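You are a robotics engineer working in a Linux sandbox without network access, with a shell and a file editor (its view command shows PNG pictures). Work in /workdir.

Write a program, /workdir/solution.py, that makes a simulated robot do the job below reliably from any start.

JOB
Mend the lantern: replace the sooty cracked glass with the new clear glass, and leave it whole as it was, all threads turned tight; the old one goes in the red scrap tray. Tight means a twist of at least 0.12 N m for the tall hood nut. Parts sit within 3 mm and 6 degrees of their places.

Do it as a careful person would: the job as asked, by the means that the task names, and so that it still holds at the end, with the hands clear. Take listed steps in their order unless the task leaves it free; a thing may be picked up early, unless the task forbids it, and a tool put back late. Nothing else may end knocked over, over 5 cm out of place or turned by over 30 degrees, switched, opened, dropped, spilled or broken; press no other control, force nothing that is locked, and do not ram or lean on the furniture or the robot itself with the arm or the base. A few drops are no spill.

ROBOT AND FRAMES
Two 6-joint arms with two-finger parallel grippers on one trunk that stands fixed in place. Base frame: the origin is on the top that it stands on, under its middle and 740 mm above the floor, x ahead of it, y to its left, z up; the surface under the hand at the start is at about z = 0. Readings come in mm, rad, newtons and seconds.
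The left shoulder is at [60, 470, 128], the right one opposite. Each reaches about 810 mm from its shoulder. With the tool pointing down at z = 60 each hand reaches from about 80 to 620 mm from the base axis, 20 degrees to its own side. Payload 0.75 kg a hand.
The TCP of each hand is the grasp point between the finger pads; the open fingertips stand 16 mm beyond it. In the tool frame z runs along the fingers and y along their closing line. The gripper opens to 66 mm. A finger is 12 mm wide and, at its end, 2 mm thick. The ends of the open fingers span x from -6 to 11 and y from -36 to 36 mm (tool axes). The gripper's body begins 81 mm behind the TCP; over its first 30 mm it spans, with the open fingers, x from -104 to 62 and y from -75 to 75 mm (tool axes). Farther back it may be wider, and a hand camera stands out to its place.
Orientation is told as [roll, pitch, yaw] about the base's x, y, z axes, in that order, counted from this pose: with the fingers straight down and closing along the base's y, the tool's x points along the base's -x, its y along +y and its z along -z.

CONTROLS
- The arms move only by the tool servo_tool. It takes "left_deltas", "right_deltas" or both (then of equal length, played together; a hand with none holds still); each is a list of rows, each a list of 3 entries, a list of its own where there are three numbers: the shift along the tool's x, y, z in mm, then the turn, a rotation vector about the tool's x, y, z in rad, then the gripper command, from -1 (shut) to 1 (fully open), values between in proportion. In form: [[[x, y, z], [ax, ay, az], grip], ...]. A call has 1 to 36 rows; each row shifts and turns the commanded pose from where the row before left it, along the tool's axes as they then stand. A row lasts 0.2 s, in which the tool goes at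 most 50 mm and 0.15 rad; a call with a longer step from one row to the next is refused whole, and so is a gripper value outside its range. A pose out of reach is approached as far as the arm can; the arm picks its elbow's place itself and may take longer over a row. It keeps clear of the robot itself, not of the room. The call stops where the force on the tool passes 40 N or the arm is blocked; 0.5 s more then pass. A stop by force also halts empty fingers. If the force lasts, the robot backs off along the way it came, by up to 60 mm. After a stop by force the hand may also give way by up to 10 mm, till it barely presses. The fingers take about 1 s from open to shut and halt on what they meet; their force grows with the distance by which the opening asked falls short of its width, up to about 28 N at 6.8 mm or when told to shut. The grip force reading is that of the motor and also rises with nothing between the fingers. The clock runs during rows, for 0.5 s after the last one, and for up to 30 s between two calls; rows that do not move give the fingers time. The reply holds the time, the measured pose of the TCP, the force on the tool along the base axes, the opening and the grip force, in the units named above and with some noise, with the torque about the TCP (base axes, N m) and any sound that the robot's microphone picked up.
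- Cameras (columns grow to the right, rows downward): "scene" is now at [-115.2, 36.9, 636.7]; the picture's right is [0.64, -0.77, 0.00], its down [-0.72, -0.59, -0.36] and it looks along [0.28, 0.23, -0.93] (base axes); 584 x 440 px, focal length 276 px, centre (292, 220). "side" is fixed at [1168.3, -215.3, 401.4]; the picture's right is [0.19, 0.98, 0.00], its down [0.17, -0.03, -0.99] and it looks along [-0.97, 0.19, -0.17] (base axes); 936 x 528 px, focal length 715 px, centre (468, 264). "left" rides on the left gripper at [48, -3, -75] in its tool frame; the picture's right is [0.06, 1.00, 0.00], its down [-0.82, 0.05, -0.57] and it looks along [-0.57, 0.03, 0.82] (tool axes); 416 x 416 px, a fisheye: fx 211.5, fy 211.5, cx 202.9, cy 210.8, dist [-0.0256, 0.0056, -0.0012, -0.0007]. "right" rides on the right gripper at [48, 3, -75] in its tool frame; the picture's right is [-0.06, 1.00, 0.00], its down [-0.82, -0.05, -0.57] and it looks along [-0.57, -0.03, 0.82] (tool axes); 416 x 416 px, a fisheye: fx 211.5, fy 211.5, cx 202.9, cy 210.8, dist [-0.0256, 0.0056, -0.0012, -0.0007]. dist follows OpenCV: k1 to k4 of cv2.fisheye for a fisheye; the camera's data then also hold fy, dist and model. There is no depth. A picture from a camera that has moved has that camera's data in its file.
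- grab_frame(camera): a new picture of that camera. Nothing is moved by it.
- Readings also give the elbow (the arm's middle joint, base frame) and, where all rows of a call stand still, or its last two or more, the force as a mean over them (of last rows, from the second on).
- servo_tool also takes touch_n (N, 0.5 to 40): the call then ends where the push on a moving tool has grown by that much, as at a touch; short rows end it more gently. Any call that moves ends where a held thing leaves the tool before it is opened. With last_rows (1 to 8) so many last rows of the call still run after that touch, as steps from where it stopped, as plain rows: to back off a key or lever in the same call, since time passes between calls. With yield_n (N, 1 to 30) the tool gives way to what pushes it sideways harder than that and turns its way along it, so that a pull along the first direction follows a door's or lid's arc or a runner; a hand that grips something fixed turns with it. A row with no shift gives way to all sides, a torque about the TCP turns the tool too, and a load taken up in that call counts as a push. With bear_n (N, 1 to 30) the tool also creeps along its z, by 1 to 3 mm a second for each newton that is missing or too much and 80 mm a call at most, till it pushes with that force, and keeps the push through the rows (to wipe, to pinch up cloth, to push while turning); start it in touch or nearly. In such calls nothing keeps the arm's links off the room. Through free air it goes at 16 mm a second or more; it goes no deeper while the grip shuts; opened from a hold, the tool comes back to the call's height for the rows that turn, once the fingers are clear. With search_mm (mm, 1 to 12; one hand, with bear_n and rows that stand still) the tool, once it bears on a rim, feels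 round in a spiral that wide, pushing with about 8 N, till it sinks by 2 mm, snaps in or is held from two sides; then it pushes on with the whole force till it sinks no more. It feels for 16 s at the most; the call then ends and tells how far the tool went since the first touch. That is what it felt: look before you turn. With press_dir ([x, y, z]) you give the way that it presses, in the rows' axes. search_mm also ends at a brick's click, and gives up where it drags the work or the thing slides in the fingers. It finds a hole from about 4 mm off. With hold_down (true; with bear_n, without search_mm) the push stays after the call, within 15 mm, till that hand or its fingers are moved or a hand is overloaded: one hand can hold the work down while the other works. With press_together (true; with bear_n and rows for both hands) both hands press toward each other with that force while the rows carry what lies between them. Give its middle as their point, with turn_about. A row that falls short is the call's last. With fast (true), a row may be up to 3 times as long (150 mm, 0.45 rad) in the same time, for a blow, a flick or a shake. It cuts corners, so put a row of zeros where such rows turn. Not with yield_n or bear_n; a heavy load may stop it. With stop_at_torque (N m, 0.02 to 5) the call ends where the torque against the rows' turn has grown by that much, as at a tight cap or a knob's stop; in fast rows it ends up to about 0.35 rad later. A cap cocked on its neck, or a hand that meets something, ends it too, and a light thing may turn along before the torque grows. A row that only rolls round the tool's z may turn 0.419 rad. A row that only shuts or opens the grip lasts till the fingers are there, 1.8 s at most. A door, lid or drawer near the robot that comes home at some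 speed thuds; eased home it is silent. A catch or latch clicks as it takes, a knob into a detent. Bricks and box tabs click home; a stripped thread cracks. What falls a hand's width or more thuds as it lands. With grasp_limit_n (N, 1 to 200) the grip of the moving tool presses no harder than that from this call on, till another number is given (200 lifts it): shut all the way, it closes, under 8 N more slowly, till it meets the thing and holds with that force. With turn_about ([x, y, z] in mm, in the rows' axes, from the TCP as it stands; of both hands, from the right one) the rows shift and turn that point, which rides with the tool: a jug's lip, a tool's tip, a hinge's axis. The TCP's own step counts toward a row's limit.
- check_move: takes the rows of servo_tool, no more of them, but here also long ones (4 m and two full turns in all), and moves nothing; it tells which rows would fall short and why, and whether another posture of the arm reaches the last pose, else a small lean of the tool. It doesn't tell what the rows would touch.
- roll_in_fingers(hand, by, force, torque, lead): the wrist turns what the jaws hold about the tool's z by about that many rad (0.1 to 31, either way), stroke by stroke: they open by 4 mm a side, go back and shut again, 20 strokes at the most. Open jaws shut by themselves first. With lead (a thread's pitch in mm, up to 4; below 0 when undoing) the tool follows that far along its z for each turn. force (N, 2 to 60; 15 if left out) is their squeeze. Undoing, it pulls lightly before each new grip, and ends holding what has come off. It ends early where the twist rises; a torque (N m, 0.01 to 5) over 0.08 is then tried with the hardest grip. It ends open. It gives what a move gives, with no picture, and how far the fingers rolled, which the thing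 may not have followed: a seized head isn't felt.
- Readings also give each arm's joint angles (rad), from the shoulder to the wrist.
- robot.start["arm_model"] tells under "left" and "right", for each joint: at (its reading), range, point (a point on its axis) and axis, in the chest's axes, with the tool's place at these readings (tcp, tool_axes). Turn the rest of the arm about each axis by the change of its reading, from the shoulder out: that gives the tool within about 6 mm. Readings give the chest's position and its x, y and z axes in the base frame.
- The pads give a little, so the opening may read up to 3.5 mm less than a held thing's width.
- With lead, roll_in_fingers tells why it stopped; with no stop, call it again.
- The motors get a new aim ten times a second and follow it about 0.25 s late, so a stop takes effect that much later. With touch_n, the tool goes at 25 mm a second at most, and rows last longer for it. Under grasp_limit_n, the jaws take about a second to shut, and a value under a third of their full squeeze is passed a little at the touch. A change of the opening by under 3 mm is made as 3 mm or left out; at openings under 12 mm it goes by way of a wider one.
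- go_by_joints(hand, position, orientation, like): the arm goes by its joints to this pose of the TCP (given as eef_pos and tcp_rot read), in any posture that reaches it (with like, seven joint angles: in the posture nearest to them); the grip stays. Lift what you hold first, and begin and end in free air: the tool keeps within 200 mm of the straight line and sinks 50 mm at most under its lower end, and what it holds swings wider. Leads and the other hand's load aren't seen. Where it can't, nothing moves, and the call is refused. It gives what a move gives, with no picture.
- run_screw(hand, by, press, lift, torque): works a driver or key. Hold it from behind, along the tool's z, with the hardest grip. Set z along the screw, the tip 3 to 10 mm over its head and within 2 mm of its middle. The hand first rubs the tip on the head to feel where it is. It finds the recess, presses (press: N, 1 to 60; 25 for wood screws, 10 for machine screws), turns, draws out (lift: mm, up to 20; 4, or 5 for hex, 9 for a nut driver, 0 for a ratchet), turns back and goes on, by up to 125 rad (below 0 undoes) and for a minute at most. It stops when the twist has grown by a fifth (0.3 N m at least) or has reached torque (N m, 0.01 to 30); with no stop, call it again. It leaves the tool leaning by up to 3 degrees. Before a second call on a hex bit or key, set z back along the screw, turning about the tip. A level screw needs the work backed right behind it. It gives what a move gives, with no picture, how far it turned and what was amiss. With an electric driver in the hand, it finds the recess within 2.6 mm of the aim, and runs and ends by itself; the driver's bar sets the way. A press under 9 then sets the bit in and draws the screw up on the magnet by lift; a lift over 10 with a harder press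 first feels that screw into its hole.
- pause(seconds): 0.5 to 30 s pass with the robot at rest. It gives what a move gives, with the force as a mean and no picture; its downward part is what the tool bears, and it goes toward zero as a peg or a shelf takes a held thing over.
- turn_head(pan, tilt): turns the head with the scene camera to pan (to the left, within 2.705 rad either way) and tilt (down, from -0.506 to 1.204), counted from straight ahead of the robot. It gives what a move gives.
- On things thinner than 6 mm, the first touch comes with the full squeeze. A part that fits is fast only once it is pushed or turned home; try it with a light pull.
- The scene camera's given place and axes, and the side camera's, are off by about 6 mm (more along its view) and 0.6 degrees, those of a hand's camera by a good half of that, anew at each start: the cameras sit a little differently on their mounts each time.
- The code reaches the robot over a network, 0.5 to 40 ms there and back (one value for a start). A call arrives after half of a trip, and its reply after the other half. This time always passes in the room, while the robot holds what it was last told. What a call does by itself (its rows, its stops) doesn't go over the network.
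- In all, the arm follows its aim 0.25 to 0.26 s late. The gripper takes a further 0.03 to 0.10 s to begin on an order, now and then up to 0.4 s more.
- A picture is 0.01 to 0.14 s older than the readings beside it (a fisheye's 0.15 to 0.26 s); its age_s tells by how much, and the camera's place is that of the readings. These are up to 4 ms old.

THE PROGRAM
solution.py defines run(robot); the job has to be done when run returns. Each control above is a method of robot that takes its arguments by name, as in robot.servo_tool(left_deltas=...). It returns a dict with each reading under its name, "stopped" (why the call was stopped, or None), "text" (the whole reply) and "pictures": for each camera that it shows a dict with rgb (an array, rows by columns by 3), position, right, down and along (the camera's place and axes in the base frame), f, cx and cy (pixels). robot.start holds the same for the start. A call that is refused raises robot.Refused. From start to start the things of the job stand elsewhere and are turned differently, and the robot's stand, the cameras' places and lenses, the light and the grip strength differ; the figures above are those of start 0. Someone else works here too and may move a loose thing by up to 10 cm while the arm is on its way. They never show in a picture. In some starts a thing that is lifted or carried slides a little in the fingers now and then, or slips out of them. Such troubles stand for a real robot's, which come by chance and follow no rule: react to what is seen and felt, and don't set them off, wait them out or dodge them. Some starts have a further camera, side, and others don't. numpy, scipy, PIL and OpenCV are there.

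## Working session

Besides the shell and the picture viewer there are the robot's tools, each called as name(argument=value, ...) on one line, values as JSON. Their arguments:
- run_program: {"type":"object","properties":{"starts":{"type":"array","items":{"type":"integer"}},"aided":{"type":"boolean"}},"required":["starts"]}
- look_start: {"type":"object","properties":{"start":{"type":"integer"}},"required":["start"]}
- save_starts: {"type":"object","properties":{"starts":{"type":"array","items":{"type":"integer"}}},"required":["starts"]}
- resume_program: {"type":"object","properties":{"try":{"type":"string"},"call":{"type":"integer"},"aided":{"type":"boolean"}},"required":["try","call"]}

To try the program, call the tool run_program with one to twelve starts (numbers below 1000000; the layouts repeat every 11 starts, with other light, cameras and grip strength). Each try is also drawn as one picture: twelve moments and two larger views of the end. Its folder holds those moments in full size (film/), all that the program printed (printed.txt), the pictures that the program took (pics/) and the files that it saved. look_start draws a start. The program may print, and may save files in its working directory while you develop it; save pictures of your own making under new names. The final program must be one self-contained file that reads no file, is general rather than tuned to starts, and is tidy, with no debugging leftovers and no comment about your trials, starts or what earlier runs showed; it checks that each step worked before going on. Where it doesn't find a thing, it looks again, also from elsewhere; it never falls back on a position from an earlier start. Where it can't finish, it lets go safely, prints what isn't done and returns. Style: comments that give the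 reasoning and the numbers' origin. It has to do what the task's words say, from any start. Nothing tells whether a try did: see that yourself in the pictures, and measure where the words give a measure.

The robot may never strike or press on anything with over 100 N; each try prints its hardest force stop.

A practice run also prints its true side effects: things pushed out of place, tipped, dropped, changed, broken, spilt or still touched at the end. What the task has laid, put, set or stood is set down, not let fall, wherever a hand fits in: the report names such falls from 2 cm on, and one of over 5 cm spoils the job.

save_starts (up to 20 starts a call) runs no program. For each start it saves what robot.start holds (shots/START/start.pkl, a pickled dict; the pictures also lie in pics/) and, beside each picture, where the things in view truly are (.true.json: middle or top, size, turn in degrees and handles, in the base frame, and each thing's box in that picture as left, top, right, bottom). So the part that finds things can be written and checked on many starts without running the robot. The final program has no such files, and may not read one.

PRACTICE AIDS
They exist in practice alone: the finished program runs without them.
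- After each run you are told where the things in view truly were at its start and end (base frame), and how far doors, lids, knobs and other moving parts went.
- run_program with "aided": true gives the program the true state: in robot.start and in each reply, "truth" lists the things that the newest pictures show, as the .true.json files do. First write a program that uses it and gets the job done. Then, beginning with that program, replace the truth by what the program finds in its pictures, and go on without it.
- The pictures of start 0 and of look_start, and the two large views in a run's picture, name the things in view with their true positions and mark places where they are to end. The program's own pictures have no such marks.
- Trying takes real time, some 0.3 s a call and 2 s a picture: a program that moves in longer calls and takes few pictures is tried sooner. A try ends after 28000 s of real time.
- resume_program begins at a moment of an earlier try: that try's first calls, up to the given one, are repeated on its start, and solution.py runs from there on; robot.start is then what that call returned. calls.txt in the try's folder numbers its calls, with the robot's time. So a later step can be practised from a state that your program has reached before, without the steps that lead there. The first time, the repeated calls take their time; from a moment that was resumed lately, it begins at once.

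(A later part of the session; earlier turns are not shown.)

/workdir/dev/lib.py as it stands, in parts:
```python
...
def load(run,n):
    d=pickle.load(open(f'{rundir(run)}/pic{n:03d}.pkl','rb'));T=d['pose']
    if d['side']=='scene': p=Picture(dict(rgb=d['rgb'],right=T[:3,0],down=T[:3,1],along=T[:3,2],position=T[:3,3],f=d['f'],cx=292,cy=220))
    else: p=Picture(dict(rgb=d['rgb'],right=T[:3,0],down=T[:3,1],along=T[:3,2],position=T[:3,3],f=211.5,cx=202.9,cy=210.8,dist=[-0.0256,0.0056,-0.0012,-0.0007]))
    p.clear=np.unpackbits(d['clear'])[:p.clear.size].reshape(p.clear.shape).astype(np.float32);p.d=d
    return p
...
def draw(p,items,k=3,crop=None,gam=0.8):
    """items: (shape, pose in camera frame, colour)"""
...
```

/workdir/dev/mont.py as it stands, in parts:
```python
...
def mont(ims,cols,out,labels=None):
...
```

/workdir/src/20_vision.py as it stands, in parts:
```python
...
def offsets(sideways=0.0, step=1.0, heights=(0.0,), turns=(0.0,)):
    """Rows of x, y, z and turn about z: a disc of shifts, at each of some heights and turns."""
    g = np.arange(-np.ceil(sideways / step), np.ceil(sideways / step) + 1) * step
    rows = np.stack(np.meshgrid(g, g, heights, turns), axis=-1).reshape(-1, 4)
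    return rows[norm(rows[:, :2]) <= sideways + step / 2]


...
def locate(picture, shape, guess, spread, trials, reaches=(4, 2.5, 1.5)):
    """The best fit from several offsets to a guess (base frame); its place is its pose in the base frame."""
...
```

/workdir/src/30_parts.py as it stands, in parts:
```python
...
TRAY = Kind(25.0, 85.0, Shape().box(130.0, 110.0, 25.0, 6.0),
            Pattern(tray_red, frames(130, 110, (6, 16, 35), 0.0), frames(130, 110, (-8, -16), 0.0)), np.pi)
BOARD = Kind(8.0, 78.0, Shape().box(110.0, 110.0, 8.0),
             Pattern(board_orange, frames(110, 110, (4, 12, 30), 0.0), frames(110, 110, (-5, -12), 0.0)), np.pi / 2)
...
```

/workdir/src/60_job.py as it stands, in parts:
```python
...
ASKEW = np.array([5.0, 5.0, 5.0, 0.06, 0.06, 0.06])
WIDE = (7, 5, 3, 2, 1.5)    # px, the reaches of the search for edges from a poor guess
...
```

run_program(starts=[33,34,35,36,37,38,39,40,41,42,43], aided=true)

```text
start 33: the program ran to its end; ended at 1018 s after 836 calls; force stops 0; side effects: none; picture: runs/017_start33/film.png
truly, at the start (base frame, mm): lantern tank middle [-1.0, 193.0, 75.0], turned -151.0 degrees; new clear glass middle [-242.0, 236.0, 43.0], turned 133.0 degrees; green hood middle [-1.0, 192.0, 154.0], turned -151.0 degrees; tall hood nut middle [45.0, 217.0, 157.0], turned -151.0 degrees; tall hood nut middle [-46.0, 167.0, 157.0], turned -151.0 degrees; sooty cracked glass middle [-1.0, 192.0, 101.0], turned -151.0 degrees; scrap top [121.0, -120.0, 4.0], turned 143.0 degrees
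truly, at the end (base frame, mm): lantern tank middle [-7.0, 211.0, 75.0], turned -170.0 degrees; new clear glass middle [-7.0, 209.0, 101.0], turned 105.0 degrees; green hood middle [-7.0, 210.0, 154.0], turned -170.0 degrees; tall hood nut middle [45.0, 219.0, 157.0], turned -145.0 degrees; tall hood nut middle [145.0, 129.0, 10.0], turned 41.0 degrees; sooty cracked glass middle [121.0, -120.0, 39.0], turned -77.0 degrees; scrap top [121.0, -120.0, 4.0], turned 143.0 degrees
failed put on the second nut Trouble('the second nut is not to be found')

start 34: the program ran to its end; ended at 1179 s after 989 calls; force stops 0; side effects: none; picture: runs/017_start34/film.png
truly, at the start (base frame, mm): lantern tank middle [166.0, 2.0, 75.0], turned 146.0 degrees; new clear glass middle [67.0, 299.0, 43.0], turned -156.0 degrees; green hood middle [165.0, 1.0, 154.0], turned 146.0 degrees; tall hood nut middle [208.0, -28.0, 157.0], turned 146.0 degrees; tall hood nut middle [122.0, 30.0, 157.0], turned 146.0 degrees; sooty cracked glass middle [165.0, 1.0, 101.0], turned 146.0 degrees; scrap top [29.0, -267.0, 4.0], turned 56.0 degrees; red scrap tray middle [29.0, -267.0, 13.0], turned 56.0 degrees; spare glass board middle [120.0, 285.0, 4.0], turned 107.0 degrees
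truly, at the end (base frame, mm): lantern tank middle [176.0, 5.0, 75.0], turned 145.0 degrees; new clear glass middle [175.0, 3.0, 101.0], turned -104.0 degrees; green hood middle [174.0, 4.0, 154.0], turned 145.0 degrees; tall hood nut middle [15.0, 172.0, 15.0], turned -52.0 degrees; tall hood nut middle [319.0, 544.0, 15.0], turned 128.0 degrees; sooty cracked glass middle [28.0, -271.0, 39.0], turned 97.0 degrees; scrap top [29.0, -267.0, 4.0], turned 56.0 degrees; spare glass board middle [120.0, 285.0, 4.0], turned 107.0 degrees
failed put on the first nut Trouble('the thread of the first nut does not take')

start 35: the program ran to its end; ended at 616 s after 447 calls; force stops 0; side effects: none; picture: runs/017_start35/film.png
truly, at the start (base frame, mm): lantern tank middle [26.0, 162.0, 75.0], turned 124.0 degrees; new clear glass middle [-261.0, 214.0, 40.0], turned 48.0 degrees; green hood middle [25.0, 162.0, 154.0], turned 124.0 degrees; tall hood nut middle [54.0, 119.0, 157.0], turned 124.0 degrees; tall hood nut middle [-4.0, 205.0, 157.0], turned 124.0 degrees; sooty cracked glass middle [25.0, 162.0, 101.0], turned 124.0 degrees; scrap top [236.0, -201.0, 4.0], turned 117.0 degrees; red scrap tray middle [236.0, -201.0, 13.0], turned 117.0 degrees
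truly, at the end (base frame, mm): lantern tank middle [26.0, 159.0, 75.0], turned 124.0 degrees; new clear glass middle [-261.0, 214.0, 40.0], turned 48.0 degrees; chimney collar middle [362.0, 110.0, 10.0], turned 134.0 degrees; green hood middle [211.0, 240.0, 15.0], turned 119.0 degrees; tall hood nut middle [234.0, 92.0, 15.0], turned 51.0 degrees; tall hood nut middle [181.0, 120.0, 15.0], turned 111.0 degrees; sooty cracked glass middle [152.0, 11.0, 35.0], turned 105.0 degrees; scrap top [236.0, -201.0, 4.0], turned 117.0 degrees; red scrap tray middle [236.0, -201.0, 13.0], turned 117.0 degrees
failed put the old glass in the tray Trouble('the right arm gets no steady view of the tray')

start 36: the program ran to its end; ended at 618 s after 448 calls; force stops 0; side effects: none; picture: runs/017_start36/film.png
truly, at the start (base frame, mm): lantern tank middle [68.0, 150.0, 75.0], turned 117.0 degrees; new clear glass middle [-241.0, 177.0, 43.0], turned 59.0 degrees; green hood middle [66.0, 149.0, 154.0], turned 117.0 degrees; tall hood nut middle [90.0, 103.0, 157.0], turned 117.0 degrees; tall hood nut middle [42.0, 195.0, 157.0], turned 117.0 degrees; sooty cracked glass middle [66.0, 149.0, 101.0], turned 117.0 degrees; scrap top [239.0, -240.0, 4.0], turned 116.0 degrees; red scrap tray middle [239.0, -240.0, 13.0], turned 116.0 degrees
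truly, at the end (base frame, mm): lantern tank middle [67.0, 154.0, 75.0], turned 121.0 degrees; new clear glass middle [-241.0, 177.0, 43.0], turned 59.0 degrees; chimney collar middle [154.0, 288.0, 10.0], turned 121.0 degrees; green hood middle [265.0, 179.0, 15.0], turned 121.0 degrees; tall hood nut middle [246.0, 40.0, 15.0], turned -7.0 degrees; tall hood nut middle [396.0, 151.0, 15.0], turned -8.0 degrees; sooty cracked glass middle [147.0, -2.0, 35.0], turned 105.0 degrees; scrap top [239.0, -240.0, 4.0], turned 116.0 degrees; red scrap tray middle [239.0, -240.0, 13.0], turned 116.0 degrees
failed put the old glass in the tray Trouble('the right arm gets no steady view of the tray')

start 37: the program ran to its end; ended at 680 s after 484 calls; force stops 0; side effects: none; picture: runs/017_start37/film.png
truly, at the start (base frame, mm): lantern tank middle [176.0, -112.0, 75.0], turned 148.0 degrees; new clear glass middle [-102.0, 187.0, 43.0], turned 166.0 degrees; green hood middle [175.0, -113.0, 154.0], turned 148.0 degrees; tall hood nut middle [219.0, -140.0, 157.0], turned 148.0 degrees; tall hood nut middle [131.0, -86.0, 157.0], turned 148.0 degrees; sooty cracked glass middle [175.0, -113.0, 101.0], turned 148.0 degrees; scrap top [294.0, -244.0, 4.0], turned 130.0 degrees; red scrap tray middle [294.0, -244.0, 13.0], turned 130.0 degrees
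truly, at the end (base frame, mm): lantern tank middle [175.0, -111.0, 75.0], turned 147.0 degrees; new clear glass middle [-102.0, 187.0, 43.0], turned 166.0 degrees; chimney collar middle [489.0, -354.0, 10.0], turned 15.0 degrees; green hood middle [330.0, -466.0, 15.0], turned 8.0 degrees; tall hood nut middle [346.0, -95.0, 15.0], turned -22.0 degrees; tall hood nut middle [411.0, -155.0, 15.0], turned -68.0 degrees; sooty cracked glass middle [294.0, -243.0, 39.0], turned 49.0 degrees; scrap top [294.0, -244.0, 4.0], turned 130.0 degrees; red scrap tray middle [294.0, -244.0, 13.0], turned 130.0 degrees
failed put on the new glass Trouble('the left arm gets no steady view of the board')

start 38: the program ran to its end; ended at 656 s after 469 calls; force stops 0; side effects: none; picture: runs/017_start38/film.png
truly, at the start (base frame, mm): lantern tank middle [206.0, -32.0, 75.0], turned 33.0 degrees; new clear glass middle [89.0, 200.0, 43.0], turned 124.0 degrees; green hood middle [205.0, -30.0, 154.0], turned 33.0 degrees; tall hood nut middle [162.0, -59.0, 157.0], turned 33.0 degrees; tall hood nut middle [249.0, -2.0, 157.0], turned 33.0 degrees; sooty cracked glass middle [205.0, -30.0, 101.0], turned 33.0 degrees; scrap top [66.0, -264.0, 4.0], turned 63.0 degrees; red scrap tray middle [66.0, -264.0, 13.0], turned 63.0 degrees
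truly, at the end (base frame, mm): lantern tank middle [209.0, -32.0, 75.0], turned 39.0 degrees; new clear glass middle [224.0, 139.0, 35.0], turned 149.0 degrees; chimney collar middle [322.0, -405.0, 10.0], turned 14.0 degrees; green hood middle [285.0, -213.0, 15.0], turned 43.0 degrees; tall hood nut middle [426.0, -177.0, 15.0], turned -175.0 degrees; tall hood nut middle [423.0, -297.0, 15.0], turned -144.0 degrees; sooty cracked glass middle [68.0, -265.0, 39.0], turned 78.0 degrees; scrap top [66.0, -264.0, 4.0], turned 63.0 degrees; red scrap tray middle [66.0, -264.0, 13.0], turned 63.0 degrees
failed put on the new glass Trouble("a place is out of the left arm's reach")

start 39: the program ran to its end; ended at 1057 s after 786 calls; force stops 0; side effects: none; picture: runs/017_start39/film.png
truly, at the start (base frame, mm): lantern tank middle [55.0, -135.0, 75.0], turned -87.0 degrees; new clear glass middle [58.0, -331.0, 43.0], turned 44.0 degrees; green hood middle [56.0, -135.0, 154.0], turned -87.0 degrees; tall hood nut middle [53.0, -83.0, 157.0], turned -87.0 degrees; tall hood nut middle [59.0, -187.0, 157.0], turned -87.0 degrees; sooty cracked glass middle [56.0, -135.0, 101.0], turned -87.0 degrees; scrap top [90.0, 280.0, 4.0], turned -65.0 degrees; red scrap tray middle [90.0, 280.0, 13.0], turned -65.0 degrees; spare glass board middle [57.0, -289.0, 4.0], turned -95.0 degrees
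truly, at the end (base frame, mm): lantern tank middle [57.0, -115.0, 75.0], turned -80.0 degrees; new clear glass middle [59.0, -115.0, 101.0], turned 55.0 degrees; green hood middle [59.0, -114.0, 154.0], turned -80.0 degrees; tall hood nut middle [335.0, -412.0, 15.0], turned -33.0 degrees; tall hood nut middle [-324.0, -160.0, 15.0], turned -53.0 degrees; sooty cracked glass middle [90.0, 277.0, 39.0], turned -81.0 degrees; scrap top [90.0, 280.0, 4.0], turned -65.0 degrees; red scrap tray middle [90.0, 280.0, 13.0], turned -65.0 degrees; spare glass board middle [57.0, -289.0, 4.0], turned -95.0 degrees
failed put on the first nut Trouble('the first nut is not to be found')

start 40: the program ran to its end; ended at 1136 s after 938 calls; force stops 1, the hardest at 41 N; side effects: none; picture: runs/017_start40/film.png
truly, at the start (base frame, mm): lantern tank middle [4.0, 176.0, 75.0], turned 118.0 degrees; new clear glass middle [-217.0, 329.0, 41.0], turned 81.0 degrees; green hood middle [2.0, 175.0, 154.0], turned 118.0 degrees; tall hood nut middle [26.0, 129.0, 157.0], turned 118.0 degrees; tall hood nut middle [-22.0, 221.0, 157.0], turned 118.0 degrees; sooty cracked glass middle [2.0, 175.0, 101.0], turned 118.0 degrees; scrap top [128.0, -66.0, 4.0], turned 146.0 degrees
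truly, at the end (base frame, mm): lantern tank middle [7.0, 181.0, 75.0], turned 111.0 degrees; new clear glass middle [5.0, 180.0, 101.0], turned 180.0 degrees; green hood middle [6.0, 180.0, 153.0], turned 111.0 degrees; tall hood nut middle [24.0, 132.0, 157.0], turned 144.0 degrees; tall hood nut middle [-13.0, 229.0, 157.0], turned 0.0 degrees; sooty cracked glass middle [126.0, -68.0, 39.0], turned 101.0 degrees; scrap top [128.0, -66.0, 4.0], turned 146.0 degrees

start 41: the program ran to its end; ended at 141 s after 84 calls; force stops 0; side effects: none; picture: runs/017_start41/film.png
truly, at the start (base frame, mm): lantern tank middle [101.0, 112.0, 75.0], turned 106.0 degrees; new clear glass middle [-298.0, 242.0, 43.0], turned 38.0 degrees; green hood middle [100.0, 111.0, 154.0], turned 106.0 degrees; tall hood nut middle [114.0, 61.0, 157.0], turned 106.0 degrees; tall hood nut middle [85.0, 161.0, 157.0], turned 106.0 degrees; sooty cracked glass middle [100.0, 111.0, 101.0], turned 106.0 degrees; scrap top [164.0, -173.0, 4.0], turned 148.0 degrees
truly, at the end (base frame, mm): lantern tank middle [101.0, 112.0, 75.0], turned 106.0 degrees; new clear glass middle [-298.0, 242.0, 43.0], turned 38.0 degrees; green hood middle [100.0, 111.0, 154.0], turned 106.0 degrees; tall hood nut middle [114.0, 61.0, 157.0], turned 106.0 degrees; tall hood nut middle [85.0, 161.0, 157.0], turned 106.0 degrees; sooty cracked glass middle [100.0, 111.0, 101.0], turned 106.0 degrees; scrap top [164.0, -173.0, 4.0], turned 148.0 degrees
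failed look the lantern over Trouble('the left arm gets no steady view of the lantern')

start 42: the program ran to its end; ended at 358 s after 247 calls; force stops 0; side effects: none; picture: runs/017_start42/film.png
truly, at the start (base frame, mm): lantern tank middle [167.0, 51.0, 75.0], turned 129.0 degrees; new clear glass middle [-167.0, 258.0, 43.0], turned 169.0 degrees; green hood middle [166.0, 50.0, 154.0], turned 129.0 degrees; tall hood nut middle [199.0, 10.0, 157.0], turned 129.0 degrees; tall hood nut middle [134.0, 91.0, 157.0], turned 129.0 degrees; sooty cracked glass middle [166.0, 50.0, 101.0], turned 129.0 degrees; scrap top [150.0, -157.0, 4.0], turned 132.0 degrees; red scrap tray middle [150.0, -157.0, 13.0], turned 132.0 degrees
truly, at the end (base frame, mm): lantern tank middle [170.0, 50.0, 75.0], turned 127.0 degrees; new clear glass middle [-167.0, 258.0, 43.0], turned 169.0 degrees; green hood middle [169.0, 50.0, 154.0], turned 127.0 degrees; tall hood nut middle [36.0, 175.0, 15.0], turned -22.0 degrees; tall hood nut middle [181.0, 107.0, 157.0], turned 152.0 degrees; sooty cracked glass middle [169.0, 50.0, 101.0], turned 127.0 degrees; scrap top [150.0, -157.0, 4.0], turned 132.0 degrees
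failed take off the second nut Trouble('the second nut is not to be found')

start 43: the program ran to its end; ended at 692 s after 473 calls; force stops 0; side effects: none; picture: runs/017_start43/film.png
truly, at the start (base frame, mm): lantern tank middle [157.0, -32.0, 75.0], turned 147.0 degrees; new clear glass middle [-98.0, 200.0, 39.0], turned 152.0 degrees; green hood middle [156.0, -33.0, 154.0], turned 147.0 degrees; tall hood nut middle [200.0, -62.0, 157.0], turned 147.0 degrees; tall hood nut middle [112.0, -5.0, 157.0], turned 147.0 degrees; sooty cracked glass middle [156.0, -33.0, 101.0], turned 147.0 degrees; scrap top [224.0, -230.0, 4.0], turned 145.0 degrees; red scrap tray middle [224.0, -230.0, 13.0], turned 145.0 degrees
truly, at the end (base frame, mm): lantern tank middle [155.0, -34.0, 75.0], turned 144.0 degrees; new clear glass middle [99.0, 123.0, 35.0], turned -147.0 degrees; chimney collar middle [342.0, -428.0, 10.0], turned -1.0 degrees; green hood middle [457.0, -260.0, 15.0], turned 30.0 degrees; tall hood nut middle [70.0, -212.0, 15.0], turned 111.0 degrees; tall hood nut middle [342.0, -177.0, 15.0], turned 22.0 degrees; sooty cracked glass middle [224.0, -229.0, 39.0], turned 56.0 degrees; scrap top [224.0, -230.0, 4.0], turned 145.0 degrees; red scrap tray middle [224.0, -230.0, 13.0], turned 145.0 degrees
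failed put on the new glass Trouble("a place is out of the left arm's reach")
```

```bash
cd /workdir; for s in 41 35 36 37; do echo "== $s"; grep "fingers" runs/017_start$s/log.txt | tail -n 7 | cut -c1-100;  grep "  cal\|sight" runs/017_start$s/log.txt | tail -n 24 | awk '{printf "%s%s ", ($4=="cal"?"c":"s"), ($4=="cal"?$5:$6)}'; echo; done
```

```text
== 41
[14 20s p0]   fingers 0.94 0.91534704 [2.8 0.8 0.2]
[17 24s p1]   fingers 0.88 0.8258002 [ 8.  -2.3 11.5]
[20 29s p2]   fingers 0.92 0.8754045 [2.8 0.9 0.2]
s0.92 c65.71 s0.82 c65.74 s0.90 c65.72 s0.88 c65.70 s0.94 c65.70 s0.89 c65.77 s0.95 c65.71 s0.93 c65.70 s0.92 c65.71 s0.85 c65.72 s0.89 c65.71 s0.89 c65.69 
== 35
[14 21s p0]   fingers 0.97 0.94929206 [ 1.2 -2.7 -3.5]
[17 26s p1]   fingers 0.97 0.9432748 [ 1.1 -2.8 -3.5]
[20 30s p2]   fingers 1.00 0.97592914 [ 1.2 -2.8 -3.5]
[377 485s p51]   fingers 0.99 0.9739426 [-1.8  2.7 -6.3]
[380 490s p52]   fingers 0.93 0.8967134 [-1.6  2.6 -6.4]
[383 498s p53]   fingers 0.97 0.975 [-1.9  2.6 -6.3]
s1.00 c0.45 s1.00 c1.33 s0.94 c8.09 s1.00 c8.90 s0.99 c8.30 s0.97 c8.54 s1.00 c0.44 s0.97 c2.68 s1.00 c2.48 s1.00 c2.82 s0.94 c8.27 s1.00 c8.45 
== 36
[14 19s p0]   fingers 0.97 0.9386631 [-2.5  1.5  2.4]
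[17 24s p1]   fingers 0.99 0.98195976 [-2.5  1.5  2.4]
[20 29s p2]   fingers 0.94 0.87663627 [-2.5  1.5  2.4]
[378 487s p52]   fingers 1.00 0.9957517 [ 3.  -1.8 -6.6]
[381 493s p53]   fingers 0.97 0.8957135 [ 2.9 -1.8 -6.6]
[384 500s p54]   fingers 1.00 1.0 [ 3.  -1.8 -6.6]
s1.00 c0.32 s1.00 c1.82 s0.93 c7.61 s1.00 c9.11 s1.00 c8.16 s1.00 c7.62 s1.00 c0.32 s1.00 c0.82 s1.00 c1.10 s1.00 c2.58 s0.93 c7.88 s0.99 c8.29 
== 37
[14 19s p0]   fingers 0.97 0.8705057 [ 0.9 -1.5 -6.3]
[17 24s p1]   fingers 0.82 0.71482366 [ 0.8 -1.4 -6.4]
[20 29s p2]   fingers 0.97 0.87257034 [ 0.8 -1.4 -6.4]
[23 34s p3]   fingers 1.00 0.9655167 [ 0.7 -1.5 -6.2]
[413 545s p53]   fingers 1.00 0.99963504 [3.3 2.  4.1]
[416 551s p54]   fingers 0.94 0.9136594 [3.3 2.  4.1]
[419 556s p55]   fingers 0.98 0.9646805 [3.4 2.1 4.1]
s0.97 c0.45 s0.90 c3.10 s0.99 c4.98 s0.95 c5.56 s0.99 c5.94 s0.85 c10.33 s0.96 c0.34 s0.91 c0.68 s0.95 c0.73 s0.89 c3.64 s0.97 c7.70 s0.96 c7.86 
```

```bash
cd /workdir; grep "  cal\|sight" runs/017_start35/log.txt | tail -n 48 | head -14 | cut -c1-150;  grep "  cal\|sight" runs/017_start37/log.txt | tail -n 48 | head -14 | cut -c1-150; cd dev; cat > t18.py <<'E'
from lib import *
ims=[]
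for run,ns,K,nm in (('017_35',(52,53,54,55,56,57),TRAY,'tray'),('017_37',(54,55,56,57,58,59),BOARD,'board')):
  for n in ns:
    p=load(run,n);q=load(run,n+1)
    T=q.d['things'][nm][0]
    f=locate(p,K.shape,T,ASKEW,offsets(25,1.5,(-8,0,8)),WIDE)
    ims.append(draw(p,[(K.shape,f.pose,(0,0,255))],k=1.5,crop=200))
mont(ims,6,'m.png')
E
python3 t18.py
```

```text
[377 485s p52] sight tray 1.00 160 [-10.4   5.8  -1.3   0.8   0.1  -0.4]
[377 485s p52]   cal 0.45 [ 0.6  0.2 -0.3 -0.3 -0.6 -0.1] [-1.9  2.6 -6.3] [ 236.  -200.7   25. ]
[380 490s p53] sight tray 1.00 160 [-4.4  2.6  2.9  0.2 -0.6 -0.4]
[380 490s p53]   cal 4.60 [ 0.4 -1.1  0.6 -0.3 -0.3 -2.5] [-1.8  2.6 -6.3] [ 231.7 -208.    25. ]
[383 498s p54] sight tray 1.00 154 [ 0.8 -2.2  0.6  0.  -0.7  0.2]
[383 498s p54]   cal 7.34 [ 0.5 -1.   1.2 -0.4 -0.4 -2.4] [-1.8  2.6 -6.3] [ 233.2 -206.9   25. ]
[386 503s p55] sight tray 0.99 156 [ 1.2 -0.7  0.4  0.2  0.1  0.1]
[386 503s p55]   cal 8.36 [ 0.5 -1.   1.4 -0.4 -0.6 -2.7] [-1.9  2.6 -6.3] [ 233.4 -206.    25. ]
[389 509s p56] sight tray 1.00 160 [ 0.2 -0.1  0.2  0.4  0.3  0. ]
[389 509s p56]   cal 8.64 [ 0.5 -1.1  1.5 -0.4 -0.8 -2.8] [-1.9  2.6 -6.3] [ 233.5 -205.7   25. ]
[392 515s p57] sight tray 1.00 146 [ 0.5  0.8  0.5 -0.2 -0.1 -0.2]
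[392 515s p57]   cal 7.56 [ 0.5 -1.1  1.6 -0.5 -0.7 -2.3] [-1.9  2.7 -6.3] [ 233.4 -206.    24.9]
[395 519s p58] sight tray 0.89 145 [-1.  -3.5 -2.6  2.7 -0.6 -0.1]
[395 519s p58]   cal 0.64 [ 1.4 -0.5  0.8 -2.9 -2.6 -0.1] [-1.8  2.6 -6.3] [ 249.8 -199.    25. ]
[413 545s p54] sight board 0.97 160 [-19.8 -11.8   2.3  -1.8   1.7   3.9]
[413 545s p54]   cal 0.27 [-0.  -0.3  0.4  1.6  1.7 -0.1] [3.4 2.1 4.1] [-98.5 148.7   8. ]
[416 551s p55] sight board 0.87 160 [-4.3 -3.4 -0.1  0.9 -1.5  0.7]
[416 551s p55]   cal 5.97 [ 0.2 -1.1  1.8  0.9 -0.1 -1.9] [3.4 2.1 4.1] [-99.  143.8   8. ]
[419 556s p56] sight board 0.93 160 [ 2.9  4.6 -0.6 -0.2  2.6 -0.5]
[419 556s p56]   cal 10.42 [-0.5 -0.1  0.2  1.4  1.2 -5.3] [3.4 2.1 4.1] [-100.4  146.6    8. ]
[422 563s p57] sight board 0.93 160 [ 1.7  0.6  0.3  0.8  1.3 -0.2]
[422 563s p57]   cal 12.42 [-0.4  0.2 -0.4  1.2  1.8 -5.6] [3.4 2.1 4.1] [-99.7 147.2   8. ]
[425 571s p58] sight board 0.95 160 [ 0.4  0.2 -0.   0.4  1.3 -0. ]
[425 571s p58]   cal 13.09 [-0.3  0.4 -0.6  1.   2.1 -5.8] [3.5 2.1 4.1] [-99.2 147.1   8. ]
[428 576s p59] sight board 0.88 152 [-0.7  0.2  0.  -0.2 -0.1  0. ]
[428 576s p59]   cal 12.52 [-0.4  0.4 -0.7  1.1  2.1 -5.7] [3.5 2.1 4.1] [-99.4 147.    8. ]
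[431 581s p60] sight board 0.95 149 [-1.1 -0.5  1.9 -0.7 -1.5  0.2]
[431 581s p60]   cal 0.31 [ 0.3 -0.1  1.   1.4 -0.6 -1.3] [3.4 2.1 4.1] [-102.2  141.1    8. ]
```

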